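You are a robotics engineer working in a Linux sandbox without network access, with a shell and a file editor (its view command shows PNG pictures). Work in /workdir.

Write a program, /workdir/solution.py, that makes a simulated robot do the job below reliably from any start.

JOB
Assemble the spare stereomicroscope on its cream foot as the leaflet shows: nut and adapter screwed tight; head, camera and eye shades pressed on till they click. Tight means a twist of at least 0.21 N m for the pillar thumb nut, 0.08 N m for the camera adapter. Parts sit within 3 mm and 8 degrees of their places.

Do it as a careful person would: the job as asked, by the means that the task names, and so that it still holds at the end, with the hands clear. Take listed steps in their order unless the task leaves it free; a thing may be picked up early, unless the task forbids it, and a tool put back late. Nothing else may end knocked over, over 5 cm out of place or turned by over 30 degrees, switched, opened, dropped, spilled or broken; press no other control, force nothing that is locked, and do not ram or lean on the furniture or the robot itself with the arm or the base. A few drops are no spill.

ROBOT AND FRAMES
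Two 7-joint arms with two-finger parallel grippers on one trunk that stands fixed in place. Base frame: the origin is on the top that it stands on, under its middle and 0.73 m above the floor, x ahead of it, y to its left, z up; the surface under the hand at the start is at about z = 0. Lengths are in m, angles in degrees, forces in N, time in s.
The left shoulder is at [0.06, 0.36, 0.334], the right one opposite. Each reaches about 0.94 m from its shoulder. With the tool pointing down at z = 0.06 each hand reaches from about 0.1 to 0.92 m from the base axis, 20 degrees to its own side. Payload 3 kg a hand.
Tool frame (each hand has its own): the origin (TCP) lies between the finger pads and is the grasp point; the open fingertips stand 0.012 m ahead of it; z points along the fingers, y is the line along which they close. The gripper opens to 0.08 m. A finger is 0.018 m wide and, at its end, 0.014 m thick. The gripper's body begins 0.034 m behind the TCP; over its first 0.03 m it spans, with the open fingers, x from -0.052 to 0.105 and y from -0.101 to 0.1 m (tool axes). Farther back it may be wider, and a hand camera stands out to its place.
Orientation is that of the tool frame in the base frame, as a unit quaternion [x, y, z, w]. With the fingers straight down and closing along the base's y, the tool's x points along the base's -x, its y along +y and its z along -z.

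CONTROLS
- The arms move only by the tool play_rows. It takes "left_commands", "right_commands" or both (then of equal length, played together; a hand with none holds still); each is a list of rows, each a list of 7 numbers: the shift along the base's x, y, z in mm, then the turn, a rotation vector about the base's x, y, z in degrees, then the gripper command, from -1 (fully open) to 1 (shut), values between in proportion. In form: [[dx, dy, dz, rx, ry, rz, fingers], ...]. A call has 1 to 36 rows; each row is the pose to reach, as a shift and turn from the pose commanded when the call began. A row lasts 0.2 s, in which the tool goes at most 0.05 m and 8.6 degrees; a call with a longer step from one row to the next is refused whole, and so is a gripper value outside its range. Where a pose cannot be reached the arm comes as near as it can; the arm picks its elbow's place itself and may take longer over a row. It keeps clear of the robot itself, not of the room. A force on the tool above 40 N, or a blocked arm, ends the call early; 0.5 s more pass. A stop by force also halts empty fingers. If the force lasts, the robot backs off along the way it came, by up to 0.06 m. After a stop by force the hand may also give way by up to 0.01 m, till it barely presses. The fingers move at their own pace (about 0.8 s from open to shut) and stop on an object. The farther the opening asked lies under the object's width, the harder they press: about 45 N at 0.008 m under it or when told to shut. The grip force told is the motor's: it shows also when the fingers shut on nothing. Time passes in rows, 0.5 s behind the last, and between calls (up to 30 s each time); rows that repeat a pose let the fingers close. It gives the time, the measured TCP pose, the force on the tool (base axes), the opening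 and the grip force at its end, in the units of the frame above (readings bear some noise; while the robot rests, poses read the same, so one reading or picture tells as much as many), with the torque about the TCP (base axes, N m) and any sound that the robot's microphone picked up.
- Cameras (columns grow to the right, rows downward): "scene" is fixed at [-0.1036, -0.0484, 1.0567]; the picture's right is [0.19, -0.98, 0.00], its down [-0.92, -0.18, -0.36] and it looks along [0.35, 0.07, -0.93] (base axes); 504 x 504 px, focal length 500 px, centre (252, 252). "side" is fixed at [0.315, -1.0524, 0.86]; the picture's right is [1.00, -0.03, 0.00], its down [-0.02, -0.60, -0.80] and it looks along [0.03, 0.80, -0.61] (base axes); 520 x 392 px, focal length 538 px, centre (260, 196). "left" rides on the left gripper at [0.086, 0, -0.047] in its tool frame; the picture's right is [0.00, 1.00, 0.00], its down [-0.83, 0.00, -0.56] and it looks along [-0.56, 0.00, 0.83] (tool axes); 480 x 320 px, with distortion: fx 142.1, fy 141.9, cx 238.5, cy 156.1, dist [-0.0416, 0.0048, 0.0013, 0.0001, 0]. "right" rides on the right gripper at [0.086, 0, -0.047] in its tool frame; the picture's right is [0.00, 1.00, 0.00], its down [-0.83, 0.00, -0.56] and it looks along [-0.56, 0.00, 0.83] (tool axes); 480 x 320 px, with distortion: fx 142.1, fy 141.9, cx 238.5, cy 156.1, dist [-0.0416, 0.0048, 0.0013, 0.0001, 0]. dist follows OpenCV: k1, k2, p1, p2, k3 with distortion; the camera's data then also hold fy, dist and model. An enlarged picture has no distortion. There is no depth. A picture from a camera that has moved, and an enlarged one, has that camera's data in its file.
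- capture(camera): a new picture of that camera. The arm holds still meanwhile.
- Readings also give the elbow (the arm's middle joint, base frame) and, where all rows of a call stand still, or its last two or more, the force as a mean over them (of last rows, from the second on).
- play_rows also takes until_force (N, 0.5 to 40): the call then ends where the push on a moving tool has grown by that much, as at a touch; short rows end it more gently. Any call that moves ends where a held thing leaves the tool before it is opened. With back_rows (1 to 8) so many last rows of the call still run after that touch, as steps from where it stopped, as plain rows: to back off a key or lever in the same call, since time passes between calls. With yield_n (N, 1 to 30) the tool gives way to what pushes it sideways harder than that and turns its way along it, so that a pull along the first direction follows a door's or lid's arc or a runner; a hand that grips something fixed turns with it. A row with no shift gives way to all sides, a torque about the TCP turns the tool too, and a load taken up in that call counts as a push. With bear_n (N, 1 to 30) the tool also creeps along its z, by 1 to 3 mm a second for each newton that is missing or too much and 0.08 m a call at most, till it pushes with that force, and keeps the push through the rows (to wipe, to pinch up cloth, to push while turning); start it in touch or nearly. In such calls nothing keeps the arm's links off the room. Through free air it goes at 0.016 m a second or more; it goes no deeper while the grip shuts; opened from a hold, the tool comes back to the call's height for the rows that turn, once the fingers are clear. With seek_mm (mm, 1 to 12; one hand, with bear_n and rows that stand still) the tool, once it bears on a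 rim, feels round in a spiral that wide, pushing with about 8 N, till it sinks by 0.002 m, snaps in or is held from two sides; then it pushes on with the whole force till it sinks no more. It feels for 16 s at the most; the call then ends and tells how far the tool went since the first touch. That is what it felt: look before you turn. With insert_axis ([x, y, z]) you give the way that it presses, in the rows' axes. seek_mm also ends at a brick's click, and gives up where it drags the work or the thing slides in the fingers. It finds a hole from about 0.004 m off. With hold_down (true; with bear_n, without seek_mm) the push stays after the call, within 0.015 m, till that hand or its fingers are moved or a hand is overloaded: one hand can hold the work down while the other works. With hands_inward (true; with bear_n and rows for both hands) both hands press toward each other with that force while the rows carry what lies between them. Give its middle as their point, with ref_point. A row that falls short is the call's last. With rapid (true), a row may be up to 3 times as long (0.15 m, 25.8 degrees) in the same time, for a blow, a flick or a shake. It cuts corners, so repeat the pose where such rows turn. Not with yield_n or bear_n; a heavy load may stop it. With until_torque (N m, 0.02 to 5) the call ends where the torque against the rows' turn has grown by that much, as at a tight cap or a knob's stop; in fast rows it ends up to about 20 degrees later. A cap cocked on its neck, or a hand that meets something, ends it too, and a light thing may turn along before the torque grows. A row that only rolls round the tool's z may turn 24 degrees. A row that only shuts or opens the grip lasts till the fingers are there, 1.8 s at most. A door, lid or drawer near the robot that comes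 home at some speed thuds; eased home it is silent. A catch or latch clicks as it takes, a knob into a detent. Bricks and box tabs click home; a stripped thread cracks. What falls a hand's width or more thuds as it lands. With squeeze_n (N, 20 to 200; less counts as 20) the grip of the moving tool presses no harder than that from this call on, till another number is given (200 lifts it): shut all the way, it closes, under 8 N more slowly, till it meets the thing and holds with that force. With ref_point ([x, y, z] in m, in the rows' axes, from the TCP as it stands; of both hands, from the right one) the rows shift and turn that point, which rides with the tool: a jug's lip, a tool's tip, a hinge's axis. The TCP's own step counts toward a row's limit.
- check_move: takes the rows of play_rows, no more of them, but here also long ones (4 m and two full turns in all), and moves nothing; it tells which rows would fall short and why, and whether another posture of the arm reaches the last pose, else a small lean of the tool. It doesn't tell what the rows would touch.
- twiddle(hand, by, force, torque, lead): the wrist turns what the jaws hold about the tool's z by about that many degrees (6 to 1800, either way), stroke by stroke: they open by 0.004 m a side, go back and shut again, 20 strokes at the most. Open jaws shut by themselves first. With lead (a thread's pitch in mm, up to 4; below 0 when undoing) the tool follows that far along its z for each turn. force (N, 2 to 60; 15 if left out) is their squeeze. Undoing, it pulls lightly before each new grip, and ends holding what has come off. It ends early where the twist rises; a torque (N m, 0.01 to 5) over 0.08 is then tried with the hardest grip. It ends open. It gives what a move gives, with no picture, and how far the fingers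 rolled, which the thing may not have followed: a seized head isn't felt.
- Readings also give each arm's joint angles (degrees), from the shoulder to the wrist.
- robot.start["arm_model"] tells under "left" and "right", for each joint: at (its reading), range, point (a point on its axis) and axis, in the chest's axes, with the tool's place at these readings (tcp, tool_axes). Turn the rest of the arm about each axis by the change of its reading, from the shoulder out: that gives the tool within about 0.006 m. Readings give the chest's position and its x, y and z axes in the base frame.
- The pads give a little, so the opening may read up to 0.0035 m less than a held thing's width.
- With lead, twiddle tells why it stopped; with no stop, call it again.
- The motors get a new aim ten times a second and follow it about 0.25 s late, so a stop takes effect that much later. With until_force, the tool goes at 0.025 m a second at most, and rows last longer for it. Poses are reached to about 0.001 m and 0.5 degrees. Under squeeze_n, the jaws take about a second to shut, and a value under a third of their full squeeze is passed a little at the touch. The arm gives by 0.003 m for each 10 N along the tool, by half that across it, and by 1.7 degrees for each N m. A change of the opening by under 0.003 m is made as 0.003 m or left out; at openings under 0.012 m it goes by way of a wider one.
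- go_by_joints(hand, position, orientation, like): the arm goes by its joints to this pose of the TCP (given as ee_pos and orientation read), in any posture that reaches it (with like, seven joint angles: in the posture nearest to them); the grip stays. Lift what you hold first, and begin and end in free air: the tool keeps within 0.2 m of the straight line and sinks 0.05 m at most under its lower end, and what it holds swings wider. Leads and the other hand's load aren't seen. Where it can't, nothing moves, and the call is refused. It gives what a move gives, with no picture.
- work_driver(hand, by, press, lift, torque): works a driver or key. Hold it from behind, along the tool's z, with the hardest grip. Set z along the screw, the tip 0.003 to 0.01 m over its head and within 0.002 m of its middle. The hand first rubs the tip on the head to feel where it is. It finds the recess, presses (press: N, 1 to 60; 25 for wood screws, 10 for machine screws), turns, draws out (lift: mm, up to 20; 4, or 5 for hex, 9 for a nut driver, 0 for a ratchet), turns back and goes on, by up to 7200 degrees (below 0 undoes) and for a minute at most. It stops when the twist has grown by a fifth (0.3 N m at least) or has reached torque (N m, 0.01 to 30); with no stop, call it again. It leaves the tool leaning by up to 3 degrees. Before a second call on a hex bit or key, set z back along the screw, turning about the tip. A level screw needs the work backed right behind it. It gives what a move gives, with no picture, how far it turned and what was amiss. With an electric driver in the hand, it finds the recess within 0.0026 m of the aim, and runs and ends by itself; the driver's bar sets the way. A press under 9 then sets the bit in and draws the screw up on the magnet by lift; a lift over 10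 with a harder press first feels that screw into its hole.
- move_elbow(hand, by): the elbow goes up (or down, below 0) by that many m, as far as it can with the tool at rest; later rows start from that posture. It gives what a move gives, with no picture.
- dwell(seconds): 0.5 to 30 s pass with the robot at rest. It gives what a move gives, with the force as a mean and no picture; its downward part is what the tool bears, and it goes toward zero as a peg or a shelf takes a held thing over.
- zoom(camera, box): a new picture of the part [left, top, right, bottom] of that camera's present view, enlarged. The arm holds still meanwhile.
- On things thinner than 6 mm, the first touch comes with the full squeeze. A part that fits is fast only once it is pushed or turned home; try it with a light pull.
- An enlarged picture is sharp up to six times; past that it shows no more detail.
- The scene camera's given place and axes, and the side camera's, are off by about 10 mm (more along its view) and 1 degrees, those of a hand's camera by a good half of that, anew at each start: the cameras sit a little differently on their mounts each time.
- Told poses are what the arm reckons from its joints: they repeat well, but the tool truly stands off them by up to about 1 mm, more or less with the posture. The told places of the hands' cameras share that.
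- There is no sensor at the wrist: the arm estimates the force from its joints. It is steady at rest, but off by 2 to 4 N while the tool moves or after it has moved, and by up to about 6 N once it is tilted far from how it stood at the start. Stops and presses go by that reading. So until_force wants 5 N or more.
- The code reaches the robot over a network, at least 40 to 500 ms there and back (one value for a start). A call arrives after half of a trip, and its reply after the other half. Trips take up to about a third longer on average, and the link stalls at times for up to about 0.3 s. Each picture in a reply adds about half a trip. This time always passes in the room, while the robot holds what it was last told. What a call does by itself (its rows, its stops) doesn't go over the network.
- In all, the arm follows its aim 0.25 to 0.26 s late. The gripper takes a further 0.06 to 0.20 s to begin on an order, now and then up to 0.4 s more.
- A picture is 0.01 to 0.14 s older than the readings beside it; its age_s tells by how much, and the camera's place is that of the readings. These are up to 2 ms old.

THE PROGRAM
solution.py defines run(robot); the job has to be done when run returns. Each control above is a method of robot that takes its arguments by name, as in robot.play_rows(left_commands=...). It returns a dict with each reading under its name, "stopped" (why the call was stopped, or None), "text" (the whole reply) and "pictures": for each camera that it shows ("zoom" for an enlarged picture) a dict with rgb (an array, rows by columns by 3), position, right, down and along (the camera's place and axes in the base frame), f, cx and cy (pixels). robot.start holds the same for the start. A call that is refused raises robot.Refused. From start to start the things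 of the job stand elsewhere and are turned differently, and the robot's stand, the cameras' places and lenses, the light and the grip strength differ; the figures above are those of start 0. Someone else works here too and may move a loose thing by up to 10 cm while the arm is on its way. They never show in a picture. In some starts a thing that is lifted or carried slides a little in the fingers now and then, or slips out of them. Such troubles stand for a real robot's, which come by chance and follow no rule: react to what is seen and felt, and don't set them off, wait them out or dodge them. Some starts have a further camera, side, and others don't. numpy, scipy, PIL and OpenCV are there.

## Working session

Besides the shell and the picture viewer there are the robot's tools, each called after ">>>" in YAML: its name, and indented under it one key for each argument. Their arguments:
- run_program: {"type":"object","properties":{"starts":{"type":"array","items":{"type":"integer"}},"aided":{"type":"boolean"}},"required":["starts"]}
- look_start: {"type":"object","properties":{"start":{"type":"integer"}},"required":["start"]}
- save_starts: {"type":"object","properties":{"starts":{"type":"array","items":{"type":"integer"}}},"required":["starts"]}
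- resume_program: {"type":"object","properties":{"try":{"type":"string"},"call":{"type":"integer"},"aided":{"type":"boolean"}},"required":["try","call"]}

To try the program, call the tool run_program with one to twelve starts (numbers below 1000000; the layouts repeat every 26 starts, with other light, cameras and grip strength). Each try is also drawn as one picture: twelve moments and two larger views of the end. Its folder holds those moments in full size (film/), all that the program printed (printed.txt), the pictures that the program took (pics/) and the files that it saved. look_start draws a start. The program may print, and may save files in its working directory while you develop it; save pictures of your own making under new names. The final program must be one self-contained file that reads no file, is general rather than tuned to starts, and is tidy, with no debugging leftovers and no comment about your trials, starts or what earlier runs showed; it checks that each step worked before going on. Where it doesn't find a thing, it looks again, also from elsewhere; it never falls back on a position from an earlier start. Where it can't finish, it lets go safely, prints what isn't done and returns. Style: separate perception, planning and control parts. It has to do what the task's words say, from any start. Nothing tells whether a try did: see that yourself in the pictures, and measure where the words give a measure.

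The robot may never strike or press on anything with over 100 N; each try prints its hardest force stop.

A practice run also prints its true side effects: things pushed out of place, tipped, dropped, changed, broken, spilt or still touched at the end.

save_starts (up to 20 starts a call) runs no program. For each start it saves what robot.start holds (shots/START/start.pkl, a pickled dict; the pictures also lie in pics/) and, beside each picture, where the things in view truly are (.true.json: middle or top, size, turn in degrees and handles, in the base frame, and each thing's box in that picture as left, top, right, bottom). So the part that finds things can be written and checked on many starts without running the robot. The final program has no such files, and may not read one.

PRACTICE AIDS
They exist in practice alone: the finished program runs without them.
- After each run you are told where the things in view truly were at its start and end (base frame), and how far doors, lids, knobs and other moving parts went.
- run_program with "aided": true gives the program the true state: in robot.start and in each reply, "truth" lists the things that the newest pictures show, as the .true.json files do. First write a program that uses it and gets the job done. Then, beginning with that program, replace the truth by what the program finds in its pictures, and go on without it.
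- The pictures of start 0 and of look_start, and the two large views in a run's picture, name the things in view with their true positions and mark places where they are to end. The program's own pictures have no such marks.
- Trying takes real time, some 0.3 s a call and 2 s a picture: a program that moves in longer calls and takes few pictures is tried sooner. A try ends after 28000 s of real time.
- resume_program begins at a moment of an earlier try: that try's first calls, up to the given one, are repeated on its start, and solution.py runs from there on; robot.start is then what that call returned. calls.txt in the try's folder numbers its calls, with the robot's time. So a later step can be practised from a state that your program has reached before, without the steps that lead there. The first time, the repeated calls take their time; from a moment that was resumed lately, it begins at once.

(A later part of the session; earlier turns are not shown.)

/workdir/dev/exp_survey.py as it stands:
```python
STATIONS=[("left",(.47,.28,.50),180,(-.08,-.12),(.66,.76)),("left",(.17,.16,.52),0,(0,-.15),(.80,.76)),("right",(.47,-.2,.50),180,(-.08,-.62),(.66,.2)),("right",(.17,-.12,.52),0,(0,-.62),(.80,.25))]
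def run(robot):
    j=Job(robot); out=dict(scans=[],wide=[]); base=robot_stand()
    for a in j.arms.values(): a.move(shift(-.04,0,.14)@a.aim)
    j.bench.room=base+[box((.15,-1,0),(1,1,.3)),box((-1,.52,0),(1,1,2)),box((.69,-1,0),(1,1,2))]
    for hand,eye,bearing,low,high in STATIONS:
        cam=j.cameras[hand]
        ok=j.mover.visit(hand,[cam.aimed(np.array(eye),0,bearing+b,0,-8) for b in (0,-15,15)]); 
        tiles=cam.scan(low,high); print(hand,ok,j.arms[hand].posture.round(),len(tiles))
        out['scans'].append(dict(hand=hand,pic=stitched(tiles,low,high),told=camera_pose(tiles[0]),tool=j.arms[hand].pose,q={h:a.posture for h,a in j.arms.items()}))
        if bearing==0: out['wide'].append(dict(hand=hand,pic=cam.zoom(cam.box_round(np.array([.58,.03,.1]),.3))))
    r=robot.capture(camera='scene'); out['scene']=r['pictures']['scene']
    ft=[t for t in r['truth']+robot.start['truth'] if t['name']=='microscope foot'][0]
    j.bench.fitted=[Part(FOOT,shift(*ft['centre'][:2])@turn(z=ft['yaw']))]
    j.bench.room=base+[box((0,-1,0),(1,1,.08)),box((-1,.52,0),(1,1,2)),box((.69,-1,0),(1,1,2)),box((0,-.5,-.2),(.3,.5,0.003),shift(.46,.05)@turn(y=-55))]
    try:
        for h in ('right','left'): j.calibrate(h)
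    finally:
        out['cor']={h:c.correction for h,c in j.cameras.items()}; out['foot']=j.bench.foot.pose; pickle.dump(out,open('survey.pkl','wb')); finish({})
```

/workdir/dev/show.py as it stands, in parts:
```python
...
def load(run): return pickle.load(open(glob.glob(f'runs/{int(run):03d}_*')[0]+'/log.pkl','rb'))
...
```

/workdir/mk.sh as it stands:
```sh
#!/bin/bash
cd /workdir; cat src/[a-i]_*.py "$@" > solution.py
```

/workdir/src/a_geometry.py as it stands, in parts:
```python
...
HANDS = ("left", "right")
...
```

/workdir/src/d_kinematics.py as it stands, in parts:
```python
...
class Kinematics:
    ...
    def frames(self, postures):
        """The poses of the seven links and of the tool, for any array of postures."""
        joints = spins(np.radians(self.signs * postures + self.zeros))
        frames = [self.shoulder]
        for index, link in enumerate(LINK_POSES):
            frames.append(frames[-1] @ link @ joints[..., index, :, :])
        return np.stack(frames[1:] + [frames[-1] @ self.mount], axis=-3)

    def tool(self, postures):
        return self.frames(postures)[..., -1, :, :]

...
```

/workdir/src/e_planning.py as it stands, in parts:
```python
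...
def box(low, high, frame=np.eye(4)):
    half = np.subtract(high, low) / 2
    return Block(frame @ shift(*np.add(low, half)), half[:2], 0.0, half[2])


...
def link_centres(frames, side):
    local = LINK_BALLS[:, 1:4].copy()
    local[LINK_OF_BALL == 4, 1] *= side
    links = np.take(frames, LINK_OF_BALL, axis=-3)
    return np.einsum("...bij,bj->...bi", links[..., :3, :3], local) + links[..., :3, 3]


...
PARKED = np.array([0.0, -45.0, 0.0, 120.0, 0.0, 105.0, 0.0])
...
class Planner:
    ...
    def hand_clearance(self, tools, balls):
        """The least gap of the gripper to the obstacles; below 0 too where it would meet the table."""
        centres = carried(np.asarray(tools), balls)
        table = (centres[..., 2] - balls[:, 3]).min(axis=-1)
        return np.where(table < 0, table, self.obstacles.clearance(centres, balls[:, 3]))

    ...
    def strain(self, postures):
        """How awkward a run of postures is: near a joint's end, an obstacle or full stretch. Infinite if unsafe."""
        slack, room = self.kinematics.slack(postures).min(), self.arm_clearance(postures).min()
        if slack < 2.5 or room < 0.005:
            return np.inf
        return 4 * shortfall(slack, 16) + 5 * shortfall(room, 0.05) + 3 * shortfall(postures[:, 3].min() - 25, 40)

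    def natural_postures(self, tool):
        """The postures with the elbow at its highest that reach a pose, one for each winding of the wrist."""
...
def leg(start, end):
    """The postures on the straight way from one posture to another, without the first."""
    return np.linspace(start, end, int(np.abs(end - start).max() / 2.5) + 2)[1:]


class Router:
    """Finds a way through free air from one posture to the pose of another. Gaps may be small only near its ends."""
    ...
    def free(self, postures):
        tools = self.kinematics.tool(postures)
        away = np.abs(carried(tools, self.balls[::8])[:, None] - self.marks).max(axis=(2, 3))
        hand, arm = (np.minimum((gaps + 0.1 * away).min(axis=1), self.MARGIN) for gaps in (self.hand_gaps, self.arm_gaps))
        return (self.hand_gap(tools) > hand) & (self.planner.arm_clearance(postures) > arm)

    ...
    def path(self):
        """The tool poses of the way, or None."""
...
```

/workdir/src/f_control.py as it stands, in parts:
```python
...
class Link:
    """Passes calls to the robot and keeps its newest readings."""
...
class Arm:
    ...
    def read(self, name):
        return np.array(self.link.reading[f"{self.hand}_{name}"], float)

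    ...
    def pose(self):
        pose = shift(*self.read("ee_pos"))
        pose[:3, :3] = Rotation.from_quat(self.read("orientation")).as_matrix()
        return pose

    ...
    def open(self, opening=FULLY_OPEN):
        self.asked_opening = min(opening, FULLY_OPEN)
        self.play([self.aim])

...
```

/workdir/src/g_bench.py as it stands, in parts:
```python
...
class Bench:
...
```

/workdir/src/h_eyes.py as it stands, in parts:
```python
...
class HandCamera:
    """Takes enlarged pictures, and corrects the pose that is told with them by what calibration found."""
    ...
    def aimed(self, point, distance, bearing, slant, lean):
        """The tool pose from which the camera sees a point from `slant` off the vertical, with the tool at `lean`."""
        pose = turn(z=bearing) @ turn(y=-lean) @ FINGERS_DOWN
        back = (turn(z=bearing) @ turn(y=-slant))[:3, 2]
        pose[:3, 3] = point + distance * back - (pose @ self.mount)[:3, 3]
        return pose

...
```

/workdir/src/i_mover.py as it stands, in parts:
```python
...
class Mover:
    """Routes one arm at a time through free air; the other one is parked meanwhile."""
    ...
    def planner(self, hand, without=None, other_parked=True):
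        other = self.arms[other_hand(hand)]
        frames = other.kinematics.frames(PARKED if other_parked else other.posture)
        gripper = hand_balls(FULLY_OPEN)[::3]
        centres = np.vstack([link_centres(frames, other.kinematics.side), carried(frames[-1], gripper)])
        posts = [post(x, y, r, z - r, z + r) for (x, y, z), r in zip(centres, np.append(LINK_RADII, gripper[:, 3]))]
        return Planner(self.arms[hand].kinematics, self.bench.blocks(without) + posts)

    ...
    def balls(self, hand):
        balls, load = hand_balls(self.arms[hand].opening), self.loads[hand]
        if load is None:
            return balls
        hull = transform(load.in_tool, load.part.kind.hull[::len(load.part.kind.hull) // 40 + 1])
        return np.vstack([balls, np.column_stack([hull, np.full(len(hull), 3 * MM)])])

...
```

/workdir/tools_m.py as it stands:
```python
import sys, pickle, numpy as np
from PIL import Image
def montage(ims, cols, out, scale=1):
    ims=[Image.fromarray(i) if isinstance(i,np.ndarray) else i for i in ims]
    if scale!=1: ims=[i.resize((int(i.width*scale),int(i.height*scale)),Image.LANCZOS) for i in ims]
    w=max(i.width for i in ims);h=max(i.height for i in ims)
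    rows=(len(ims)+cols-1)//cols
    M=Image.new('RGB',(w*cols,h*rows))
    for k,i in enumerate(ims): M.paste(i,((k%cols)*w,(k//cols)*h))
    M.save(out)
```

>>> run_program:
  starts: [0]
  aided: true

```text
start 0: the program crashed; ended at 10 s after 18 calls; force stops 0; side effects: none; picture: runs/025_start0/film.png
truly, at the start (base frame, m): microscope foot middle [0.371, 0.078, 0.076], turned -73.0 degrees; stage disc middle [0.323, 0.276, 0.005], turned 160.0 degrees; stage clip middle [0.454, 0.213, 0.009], turned 159.0 degrees; stage clip middle [0.402, 0.358, 0.009], turned -118.0 degrees; stop collar middle [0.403, 0.27, 0.012], turned -174.0 degrees; focus arm middle [0.448, 0.479, 0.024], turned -96.0 degrees; blue focus wheel middle [0.335, 0.396, 0.01], turned 88.0 degrees; blue focus wheel middle [0.258, 0.377, 0.01], turned 79.0 degrees; yellow-banded light ring middle [0.198, -0.097, 0.018], turned 168.0 degrees; zoom objective middle [0.211, -0.288, 0.044], turned 174.0 degrees; ribbed zoom ring middle [0.323, -0.235, 0.01], turned -22.0 degrees; eyepiece middle [0.196, 0.0, 0.025], turned 167.0 degrees; eyepiece middle [0.431, -0.185, 0.025], turned -43.0 degrees; pillar thumb nut middle [0.227, 0.194, 0.01], turned 163.0 degrees; binocular head middle [0.295, -0.129, 0.035], turned -80.0 degrees; camera adapter middle [0.12, -0.105, 0.015], turned 119.0 degrees
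truly, at the end (base frame, m): microscope foot middle [0.371, 0.078, 0.076], turned -73.0 degrees; stage disc middle [0.323, 0.276, 0.005], turned 160.0 degrees; stage clip middle [0.454, 0.213, 0.009], turned 159.0 degrees; stage clip middle [0.402, 0.358, 0.009], turned -118.0 degrees; stop collar middle [0.403, 0.27, 0.012], turned -174.0 degrees; focus arm middle [0.448, 0.479, 0.024], turned -96.0 degrees; blue focus wheel middle [0.335, 0.396, 0.01], turned 88.0 degrees; blue focus wheel middle [0.258, 0.377, 0.01], turned 79.0 degrees; yellow-banded light ring middle [0.198, -0.097, 0.018], turned 168.0 degrees; zoom objective middle [0.211, -0.288, 0.044], turned 174.0 degrees; ribbed zoom ring middle [0.323, -0.235, 0.01], turned -22.0 degrees; eyepiece middle [0.196, 0.0, 0.025], turned 167.0 degrees; eyepiece middle [0.431, -0.185, 0.025], turned -43.0 degrees; pillar thumb nut middle [0.227, 0.194, 0.01], turned 163.0 degrees; binocular head middle [0.295, -0.129, 0.035], turned -80.0 degrees; camera adapter middle [0.12, -0.105, 0.015], turned 119.0 degrees
left False [ 13.  -8.   6. 119.   1.  69.  18.] 6
left False [ 13.  -8.   6. 119.   1.  69.  18.] 8
Traceback (most recent call last):
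  File "solution.py", line 1482, in run
    ok=j.mover.visit(hand,[cam.aimed(np.array(eye),0,bearing+b,0,-8) for b in (0,-15,15)]);
  File "solution.py", line 1304, in visit
    self.park(other_hand(hand))
    ~~~~~~~~~^^^^^^^^^^^^^^^^^^
  File "solution.py", line 1290, in park
    self.route(hand, PARKED)
    ~~~~~~~~~~^^^^^^^^^^^^^^
  File "solution.py", line 1285, in route
    raise Trouble(f"the {hand} arm has no free way")
<run_path>.Trouble: the left arm has no free way
```

```bash
cd /workdir && cat > dev/t.py <<'E'
exec(open('/workdir/dev/show.py').read().split("if __name__")[0])
class R:
    def __init__(s,i): s.start=pickle.load(open(f'/workdir/shots/{i}/start.pkl','rb'))
r=R(0); link=Link(r); b=Bench(); m=Mover(link,b)
for h in HANDS:
    k=m.arms[h].kinematics; print(h,k.low,k.high,k.tool(PARKED)[:3,3],k.frames(PARKED)[:,:3,3])
    cam=HandCamera(m.arms[h]); pl=m.planner(h); sg=1 if h=='left' else -1
    for eye,bear in (((.47,.28*sg,.5),180),((.45,.25*sg,.45),180),((.17,.14*sg,.52),0),((.2,.1*sg,.48),0)):
        for bb in (0,-15,15):
            T=cam.aimed(np.array(eye),0,bear+bb,0,-8)
            print(eye,bb,pl.hand_clearance(T,m.balls(h)),[(q.round(),round(pl.strain(q[None]),1),link_centres(k.frames(q),k.side)[4:,1].__abs__().max().round(2)) for q in pl.natural_postures(T)])
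    break
E
python dev/t.py
```

```text
left [-164.  -99. -164.    6. -164.  -33. -209.] [164.  99. 164. 174. 164. 179. 119.] [0.33 0.36 0.59] [[ 0.06  0.36  0.33]
 [ 0.06  0.36  0.33]
 [-0.16  0.36  0.56]
 [-0.11  0.36  0.62]
 [ 0.24  0.36  0.79]
 [ 0.24  0.36  0.79]
 [ 0.33  0.36  0.79]
 [ 0.33  0.36  0.59]]
(0.47, 0.28, 0.5) 0 0.06 [(array([  14.,  -45.,    0.,  145.,   -2.,   73., -165.]), np.float64(0.0), np.float64(0.46))]
(0.47, 0.28, 0.5) -15 0.06 [(array([  10.,  -46.,   -0.,  145.,    0.,   73., -185.]), np.float64(0.0), np.float64(0.45)), (array([-82., -89.,  40., 138.,  57., 117., 117.]), inf, np.float64(0.31))]
(0.47, 0.28, 0.5) 15 0.06 [(array([  19.,  -43.,    0.,  143.,   -4.,   74., -145.]), np.float64(0.0), np.float64(0.46))]
(0.45, 0.25, 0.45) 0 0.06 [(array([  22.,  -47.,   -1.,  153.,   -4.,   67., -157.]), np.float64(0.0), np.float64(0.48))]
(0.45, 0.25, 0.45) -15 0.06 [(array([  16.,  -49.,    0.,  154.,   -0.,   67., -179.]), np.float64(0.0), np.float64(0.47))]
(0.45, 0.25, 0.45) 15 0.06 [(array([  27.,  -44.,   -1.,  151.,   -7.,   68., -137.]), np.float64(0.0), np.float64(0.49))]
(0.17, 0.14, 0.52) 0 0.06 [(array([ 45., -45.,   0., 139.,   6.,  92.,  45.]), np.float64(0.0), np.float64(0.52))]
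(0.17, 0.14, 0.52) -15 0.06 [(array([ 47., -42.,   1., 136.,   5.,  92.,  33.]), np.float64(0.0), np.float64(0.51))]
(0.17, 0.14, 0.52) 15 0.06 [(array([ 42., -50.,  -0., 141.,   6.,  93.,  57.]), np.float64(0.0), np.float64(0.53))]
(0.2, 0.1, 0.48) 0 0.06 [(array([ 45., -36.,   1., 139.,   6.,  83.,  45.]), np.float64(0.0), np.float64(0.49))]
(0.2, 0.1, 0.48) -15 0.06 [(array([ 48., -33.,   2., 136.,   5.,  84.,  33.]), np.float64(0.0), np.float64(0.47))]
(0.2, 0.1, 0.48) 15 0.06 [(array([ 43., -41.,   1., 142.,   7.,  83.,  57.]), np.float64(0.0), np.float64(0.5))]
```

```bash
cd /workdir && python - <<'E'
p='dev/exp_survey.py'; s=open(p).read()
s=s.replace("(.47,.28,.50)","(.47,.32,.50)").replace("(.17,.16,.52)","(.19,.2,.50)").replace("(.17,-.12,.52)","(.19,-.12,.50)")
s=s.replace("j.bench.room=base+[box((.15,-1,0),(1,1,.3)),box((-1,.52,0),(1,1,2)),box((.69,-1,0),(1,1,2))]","ext=np.max([a.pose[:2,3] for a in j.arms.values()],axis=0); j.bench.room=base+[box((.15,-1,0),(1,1,.3)),box((-1,max(.57,ext[1]+.13),0),(1,1,2)),box((max(.7,ext[0]+.08),-1,0),(1,1,2))]")
s=s.replace("box((-1,.52,0),(1,1,2)),box((.69,-1,0),(1,1,2)),box((0,-.5","box((-1,.57,0),(1,1,2)),box((.7,-1,0),(1,1,2)),box((0,-.5")
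open(p,'w').write(s)
E
./mk.sh dev/job1.py dev/exp_survey.py
```

```text
(no output)
```

>>> run_program:
  starts: [0]
  aided: true

```text
start 0: the program ran to its end; ended at 86 s after 65 calls; force stops 0; side effects: none; picture: runs/026_start0/film.png
truly, at the start (base frame, m): microscope foot middle [0.371, 0.078, 0.076], turned -73.0 degrees; stage disc middle [0.323, 0.276, 0.005], turned 160.0 degrees; stage clip middle [0.454, 0.213, 0.009], turned 159.0 degrees; stage clip middle [0.402, 0.358, 0.009], turned -118.0 degrees; stop collar middle [0.403, 0.27, 0.012], turned -174.0 degrees; focus arm middle [0.448, 0.479, 0.024], turned -96.0 degrees; blue focus wheel middle [0.335, 0.396, 0.01], turned 88.0 degrees; blue focus wheel middle [0.258, 0.377, 0.01], turned 79.0 degrees; yellow-banded light ring middle [0.198, -0.097, 0.018], turned 168.0 degrees; zoom objective middle [0.211, -0.288, 0.044], turned 174.0 degrees; ribbed zoom ring middle [0.323, -0.235, 0.01], turned -22.0 degrees; eyepiece middle [0.196, 0.0, 0.025], turned 167.0 degrees; eyepiece middle [0.431, -0.185, 0.025], turned -43.0 degrees; pillar thumb nut middle [0.227, 0.194, 0.01], turned 163.0 degrees; binocular head middle [0.295, -0.129, 0.035], turned -80.0 degrees; camera adapter middle [0.12, -0.105, 0.015], turned 119.0 degrees
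truly, at the end (base frame, m): microscope foot middle [0.371, 0.078, 0.076], turned -73.0 degrees; stage disc middle [0.323, 0.276, 0.005], turned 160.0 degrees; stage clip middle [0.454, 0.213, 0.009], turned 159.0 degrees; stage clip middle [0.402, 0.358, 0.009], turned -118.0 degrees; stop collar middle [0.403, 0.27, 0.012], turned -174.0 degrees; focus arm middle [0.448, 0.479, 0.024], turned -96.0 degrees; blue focus wheel middle [0.335, 0.396, 0.01], turned 88.0 degrees; blue focus wheel middle [0.258, 0.377, 0.01], turned 79.0 degrees; yellow-banded light ring middle [0.198, -0.097, 0.018], turned 168.0 degrees; zoom objective middle [0.211, -0.288, 0.044], turned 174.0 degrees; ribbed zoom ring middle [0.323, -0.235, 0.01], turned -22.0 degrees; eyepiece middle [0.196, 0.0, 0.025], turned 167.0 degrees; eyepiece middle [0.431, -0.185, 0.025], turned -43.0 degrees; pillar thumb nut middle [0.227, 0.194, 0.01], turned 163.0 degrees; binocular head middle [0.295, -0.129, 0.035], turned -80.0 degrees; camera adapter middle [0.12, -0.105, 0.015], turned 119.0 degrees
left False [ 13.  -8.   6. 119.   1.  69.  18.] 6
left False [ 13.  -8.   6. 119.   1.  69.  18.] 8
right True [  54.  -38.  -18.  138.  -18.   75. -122.] 9
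right True [ 26. -39.  17. 136.  14.  89.  23.] 8
no view -70
right [ 2.5  6.2 -2.5  0.6 -0.3 -0.3] [370.7   78.31] -73.373974090749 [0.78 0.71 0.69 0.72 0.71] [2.05 2.64 1.41 0.78 3.52]
left [  0.9   3.1 -12.8   0.3   0.3  -0.1] [369.85  78.16] -73.4772313256731 [0.74 0.67 0.66 0.73 0.75 0.67] [1.46 1.01 0.99 0.76 2.63 1.64]
```

```bash
cd /workdir && python - <<'E'
from tools_m import *
d=pickle.load(open('runs/026_start0/survey.pkl','rb'))
montage([s['pic']['rgb'] for s in d['scans']]+[w['pic']['rgb'] for w in d['wide']],3,'m.png',.7)
E
```

```text
(no output)
```

View /workdir/m.png

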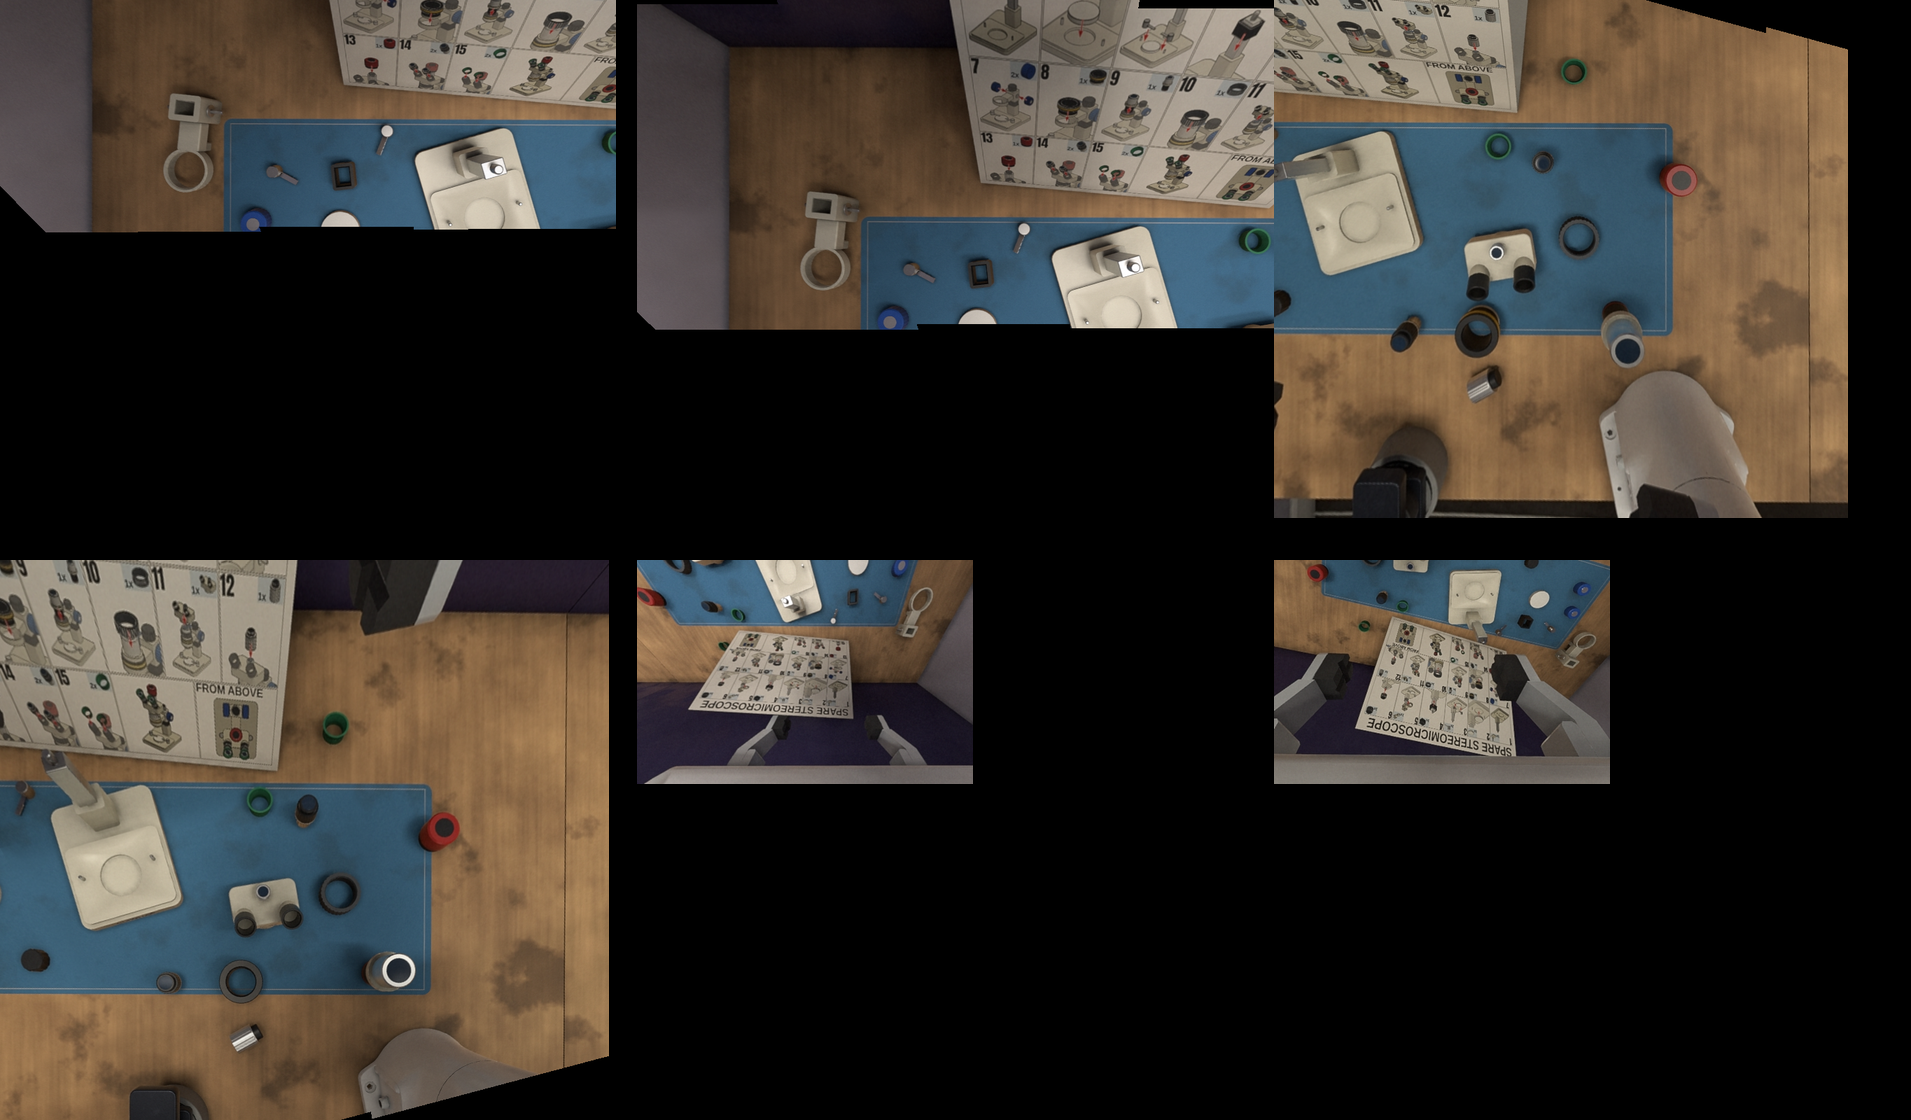

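```bash
cd /workdir && cat > dev/t.py <<'E'
exec(open('/workdir/dev/show.py').read().split("if __name__")[0])
import time
class R:
    def __init__(s,i): s.start=pickle.load(open(f'/workdir/shots/{i}/start.pkl','rb'))
r=R(0); link=Link(r); b=Bench(); m=Mover(link,b)
b.room+=[box((.15,-1,0),(1,1,.3)),box((-1,.57,0),(1,1,2)),box((.7,-1,0),(1,1,2))]
h='left'; k=m.arms[h].kinematics; cam=HandCamera(m.arms[h]); pl=m.planner(h)
q0=np.array([ 13.,  -8.,   6., 119.,   1.,  69.,  18.])
T=cam.aimed(np.array((.47,.32,.5)),0,180,0,-8); q=pl.natural_postures(T)[0]; print(q,pl.strain(q[None]),pl.hand_clearance(T,m.balls(h)))
R_=Router(pl,q0,q,m.balls(h)); t=time.time(); print(R_.path() is not None,time.time()-t, R_.hand_gaps,R_.arm_gaps)
print(R_.free(leg(q0,q)))
E
python dev/t.py; head -12 runs/026*/calls.txt
```

```text
[   6.24  -46.98    0.95  145.53   -0.28   73.51 -173.  ] 0.0 0.06
False 0.379302978515625 [0.06 0.06] [0.05 0.05]
[ True  True  True  True  True  True  True  True  True  True  True  True  True  True  True  True  True  True  True  True  True  True  True  True  True  True  True  True  True  True  True  True  True  True  True  True
  True  True  True  True  True  True  True  True  True  True  True  True  True  True  True  True  True  True  True  True  True  True  True  True  True  True  True  True  True  True  True  True  True  True  True  True
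  True  True  True  True  True]
1 1.6 s play_rows
2 3.2 s play_rows
3 6.7 s play_rows
4 8.0 s zoom
5 8.2 s zoom
6 8.4 s zoom
7 8.6 s zoom
8 8.8 s zoom
9 9.0 s zoom
10 9.3 s zoom
11 9.5 s zoom
12 9.7 s zoom
```

```bash
cd /workdir && ls . src dev && wc -l src/*.py dev/*.py && cat mk.sh && cat src/a_geometry.py src/b_solids.py
```

```text
.:
dev
m.png
m2.png
mk.sh
pics
runs
shots
solution.py
src
start0
tools_m.py

dev:
ba.pkl
ba.py
base0.py
base1.py
cor0.pkl
emb.py
emb_out.py
exp.py
exp1.py
exp_collect.py
exp_survey.py
job1.py
lib.py
mock.py
rect.py
shapes.txt
shapes0.py
show.py
t.py
t_kin.py
t_mount.py
t_room.py
vis.py

src:
a_geometry.py
b_solids.py
b_xkit.py
c_vision.py
d_kinematics.py
e_planning.py
f_control.py
g_bench.py
h_eyes.py
i_mover.py
    81 src/a_geometry.py
   118 src/b_solids.py
   119 src/b_xkit.py
   219 src/c_vision.py
    90 src/d_kinematics.py
   263 src/e_planning.py
   105 src/f_control.py
   132 src/g_bench.py
   111 src/h_eyes.py
    70 src/i_mover.py
    66 dev/ba.py
    47 dev/base0.py
    71 dev/base1.py
     9 dev/emb.py
     4 dev/emb_out.py
    21 dev/exp.py
    13 dev/exp1.py
    17 dev/exp_collect.py
    19 dev/exp_survey.py
   166 dev/job1.py
     5 dev/lib.py
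    30 dev/mock.py
    16 dev/rect.py
    19 dev/shapes0.py
    20 dev/show.py
    11 dev/t.py
    10 dev/t_kin.py
    15 dev/t_mount.py
    15 dev/t_room.py
    17 dev/vis.py
  1899 total
#!/bin/bash
cd /workdir; cat src/[a-i]_*.py "$@" > solution.py
import copy
import itertools
from dataclasses import dataclass, field
from functools import cached_property

import cv2
import numpy as np
from scipy.optimize import least_squares
from scipy.spatial.transform import Rotation

MM = 1e-3
HANDS = ("left", "right")


class Trouble(Exception):
    """A step did not go as planned; the message says what was seen or felt."""


# ======================================================================================
# Geometry: a pose is a 4 x 4 matrix, lengths are in m, angles in degrees
# ======================================================================================

def shift(x=0.0, y=0.0, z=0.0):
    pose = np.eye(4)
    pose[:3, 3] = x, y, z
    return pose


def turn(x=0.0, y=0.0, z=0.0):
    """The pose that only rotates, by the rotation vector (x, y, z)."""
    pose = np.eye(4)
    pose[:3, :3] = cv2.Rodrigues(np.radians([x, y, z], dtype=float))[0]
    return pose


def inverse(pose):
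    result = np.eye(4)
    result[:3, :3] = pose[:3, :3].T
    result[:3, 3] = -pose[:3, :3].T @ pose[:3, 3]
    return result


def transform(pose, points):
    return np.asarray(points, float) @ pose[:3, :3].T + pose[:3, 3]


def unit(vectors):
    return vectors / np.maximum(np.linalg.norm(vectors, axis=-1, keepdims=True), 1e-12)


def rotation_between(start, end):
    """The rotation vector, in base axes, that takes one pose's axes to the other's."""
    return np.degrees(cv2.Rodrigues(end[:3, :3] @ start[:3, :3].T)[0].ravel())


def blend(start, end, share):
    """The pose that lies this share of the straight way from start to end."""
    pose = turn(*share * rotation_between(start, end)) @ start
    pose[:3, 3] = start[:3, 3] + share * (end[:3, 3] - start[:3, 3])
    return pose


def gap(a, b):
    return float(np.linalg.norm(a[:3, 3] - b[:3, 3]))


def angle_between(a, b):
    return float(np.degrees(np.arccos(np.clip(unit(a) @ unit(b), -1, 1))))


def heading(pose):
    return float(np.degrees(np.arctan2(pose[1, 0], pose[0, 0])))


def wrap(degrees, period=360.0):
    return (degrees + period / 2) % period - period / 2


UP = np.array([0.0, 0.0, 1.0])
FINGERS_DOWN = turn(y=180)

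# ======================================================================================
# The kit: solids that describe the parts, for the cameras and for the planner
# ======================================================================================

QUADRANTS = np.array([(1, 1), (-1, 1), (-1, -1), (1, -1)])


class Solid:
    """A closed profile of (radius, height) corners, swept round z or round a rectangle of half sides `core`.

    Sizes are given in mm; `at` is the solid's pose within its part, and `paint` names its colour.
    """
    CELL = 0.2 * MM

    def __init__(self, paint, *profile, core=(0, 0), at=np.eye(4)):
        self.paint, self.at = paint, at
        self.profile, self.core = np.array(profile) * MM, np.array(core) * MM
        self.radius, self.top = self.profile.max(axis=0)
        self.bottom = self.profile[:, 1].min()
        corners = (self.profile - (0, self.bottom)) / self.CELL + 2
        corners[self.profile[:, 0] == 0, 0] = -2
        section = np.zeros((int(corners[:, 1].max()) + 3, int(corners[:, 0].max()) + 3), np.uint8)
        cv2.fillPoly(section, [np.round(corners).astype(np.int32)], 1)
        self.section = cv2.erode(section, np.ones((3, 3), np.uint8)) > 0

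    def rim(self, radius, spacing):
        """Anchors on the core and outward directions of points spaced round the solid."""
        count = int(np.clip(np.pi / 2 * radius / spacing + 0.5, 0 if self.core.any() else 3, 24))
        anchors, angles = [], []
        for index, quadrant in enumerate(QUADRANTS):
            start, end = quadrant * self.core, QUADRANTS[(index + 1) % 4] * self.core
            steps = int(np.clip(np.abs(end - start).max() / spacing + 0.5, 0, 24))
            anchors += [start] * count + [start + (end - start) * (k + 0.5) / steps for k in range(steps)]
            angles += [index + (k + 0.5) / count for k in range(count)] + [index + 1] * steps
        angles = np.array(angles) * np.pi / 2
        return np.reshape(anchors, (-1, 2)), np.stack([np.cos(angles), np.sin(angles)], axis=1)

    def ring(self, radius, height, spacing):
        anchors, outward = self.rim(radius, spacing)
        zeros = np.zeros((len(anchors), 1))
        return (np.hstack([anchors + radius * outward, zeros + height]),
                np.hstack([-outward[:, 1:], outward[:, :1], zeros]))

    def segments(self):
        return zip(self.profile, np.roll(self.profile, -1, axis=0))

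    def edges(self, eye, spacing):
        """Points on the creases and on the contours seen from `eye`, with their tangents (part frame)."""
        found = [self.ring(radius, height, spacing) for radius, height in self.profile if radius > 0]
        eye = transform(inverse(self.at), eye)
        for (r0, z0), (r1, z1) in self.segments():
            count = int(min(abs(z1 - z0) / spacing, 20))
            if count < 1 or min(r0, r1) == 0:
                continue
            share = (np.arange(count)[:, None] + 0.5) / count
            for quadrant in QUADRANTS:
                toward = eye[:2] - quadrant * self.core
                cosine = (r0 + (eye[2] - z0) * (r1 - r0) / (z1 - z0)) / np.linalg.norm(toward)
                for side in (-1, 1) if abs(cosine) < 1 else ():
                    angle = np.arctan2(toward[1], toward[0]) + side * np.arccos(cosine)
                    outward = np.array([np.cos(angle), np.sin(angle)])
                    if (outward * quadrant > 0).all():
                        a, b = (np.append(quadrant * self.core + r * outward, z) for r, z in ((r0, z0), (r1, z1)))
                        found.append((a + share * (b - a), np.tile(unit(b - a), (count, 1))))
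        points, tangents = (np.concatenate(group) for group in zip(*found))
        return transform(self.at, points), tangents @ self.at[:3, :3].T

    def skin(self, spacing):
        """Points spread over the solid's faces (part frame)."""
        points = []
        for start, end in self.segments():
            count = int(np.linalg.norm(end - start) / spacing + 0.6) if max(start[0], end[0]) > 0 else 0
            points += [self.ring(*start + (end - start) * (k + 0.5) / count, spacing)[0] for k in range(count)]
        return transform(self.at, np.concatenate(points or [np.zeros((0, 3))]))

    def hides(self, points, eye):
        """Which points the solid hides from the eye (part frame)."""
        local = inverse(self.at)
        points, eye = transform(local, points), transform(local, eye)
        rays = eye - points
        rays = np.where(np.abs(rays) < 1e-9, 1e-9, rays)
        wide = self.core + self.radius
        bounds = (np.array([[*-wide, self.bottom], [*wide, self.top]])[:, None] - points) / rays
        enter, leave = np.maximum(bounds.min(axis=0).max(axis=1), 0), np.minimum(bounds.max(axis=0).min(axis=1), 1)
        crossing = np.flatnonzero(leave > enter)
        shares = enter[crossing, None] + (leave - enter)[crossing, None] * np.linspace(0.02, 0.98, 25)
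        probes = points[crossing, None] + shares[..., None] * rays[crossing, None]
        outside = np.maximum(np.abs(probes[..., :2]) - self.core, 0)
        rows = ((probes[..., 2] - self.bottom) / self.CELL + 2.5).astype(int)
        columns = (np.hypot(outside[..., 0], outside[..., 1]) / self.CELL + 2.5).astype(int)
        hidden = np.zeros(len(points), bool)
        hidden[crossing] = self.section[rows.clip(0, len(self.section) - 1),
                                        columns.clip(0, self.section.shape[1] - 1)].any(axis=1)
        return hidden

    def moved(self, pose):
        twin = copy.copy(self)
        twin.at = pose @ self.at
        return twin


def rod(paint, radius, bottom, top, bevel=0.0, **placing):
    """A full solid with straight sides and, if wanted, a bevel round its top."""
    shoulder = [(radius, top - bevel)] if bevel else []
    return Solid(paint, (0, bottom), (radius, bottom), *shoulder, (radius - bevel, top), (0, top), **placing)


def tube(paint, inner, outer, bottom, top, **placing):
    return Solid(paint, (inner, bottom), (outer, bottom), (outer, top), (inner, top), **placing)


def mm(x=0.0, y=0.0, z=0.0):
    return shift(x * MM, y * MM, z * MM)


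def placed(solids, pose):
    return [solid.moved(pose) for solid in solids]
```

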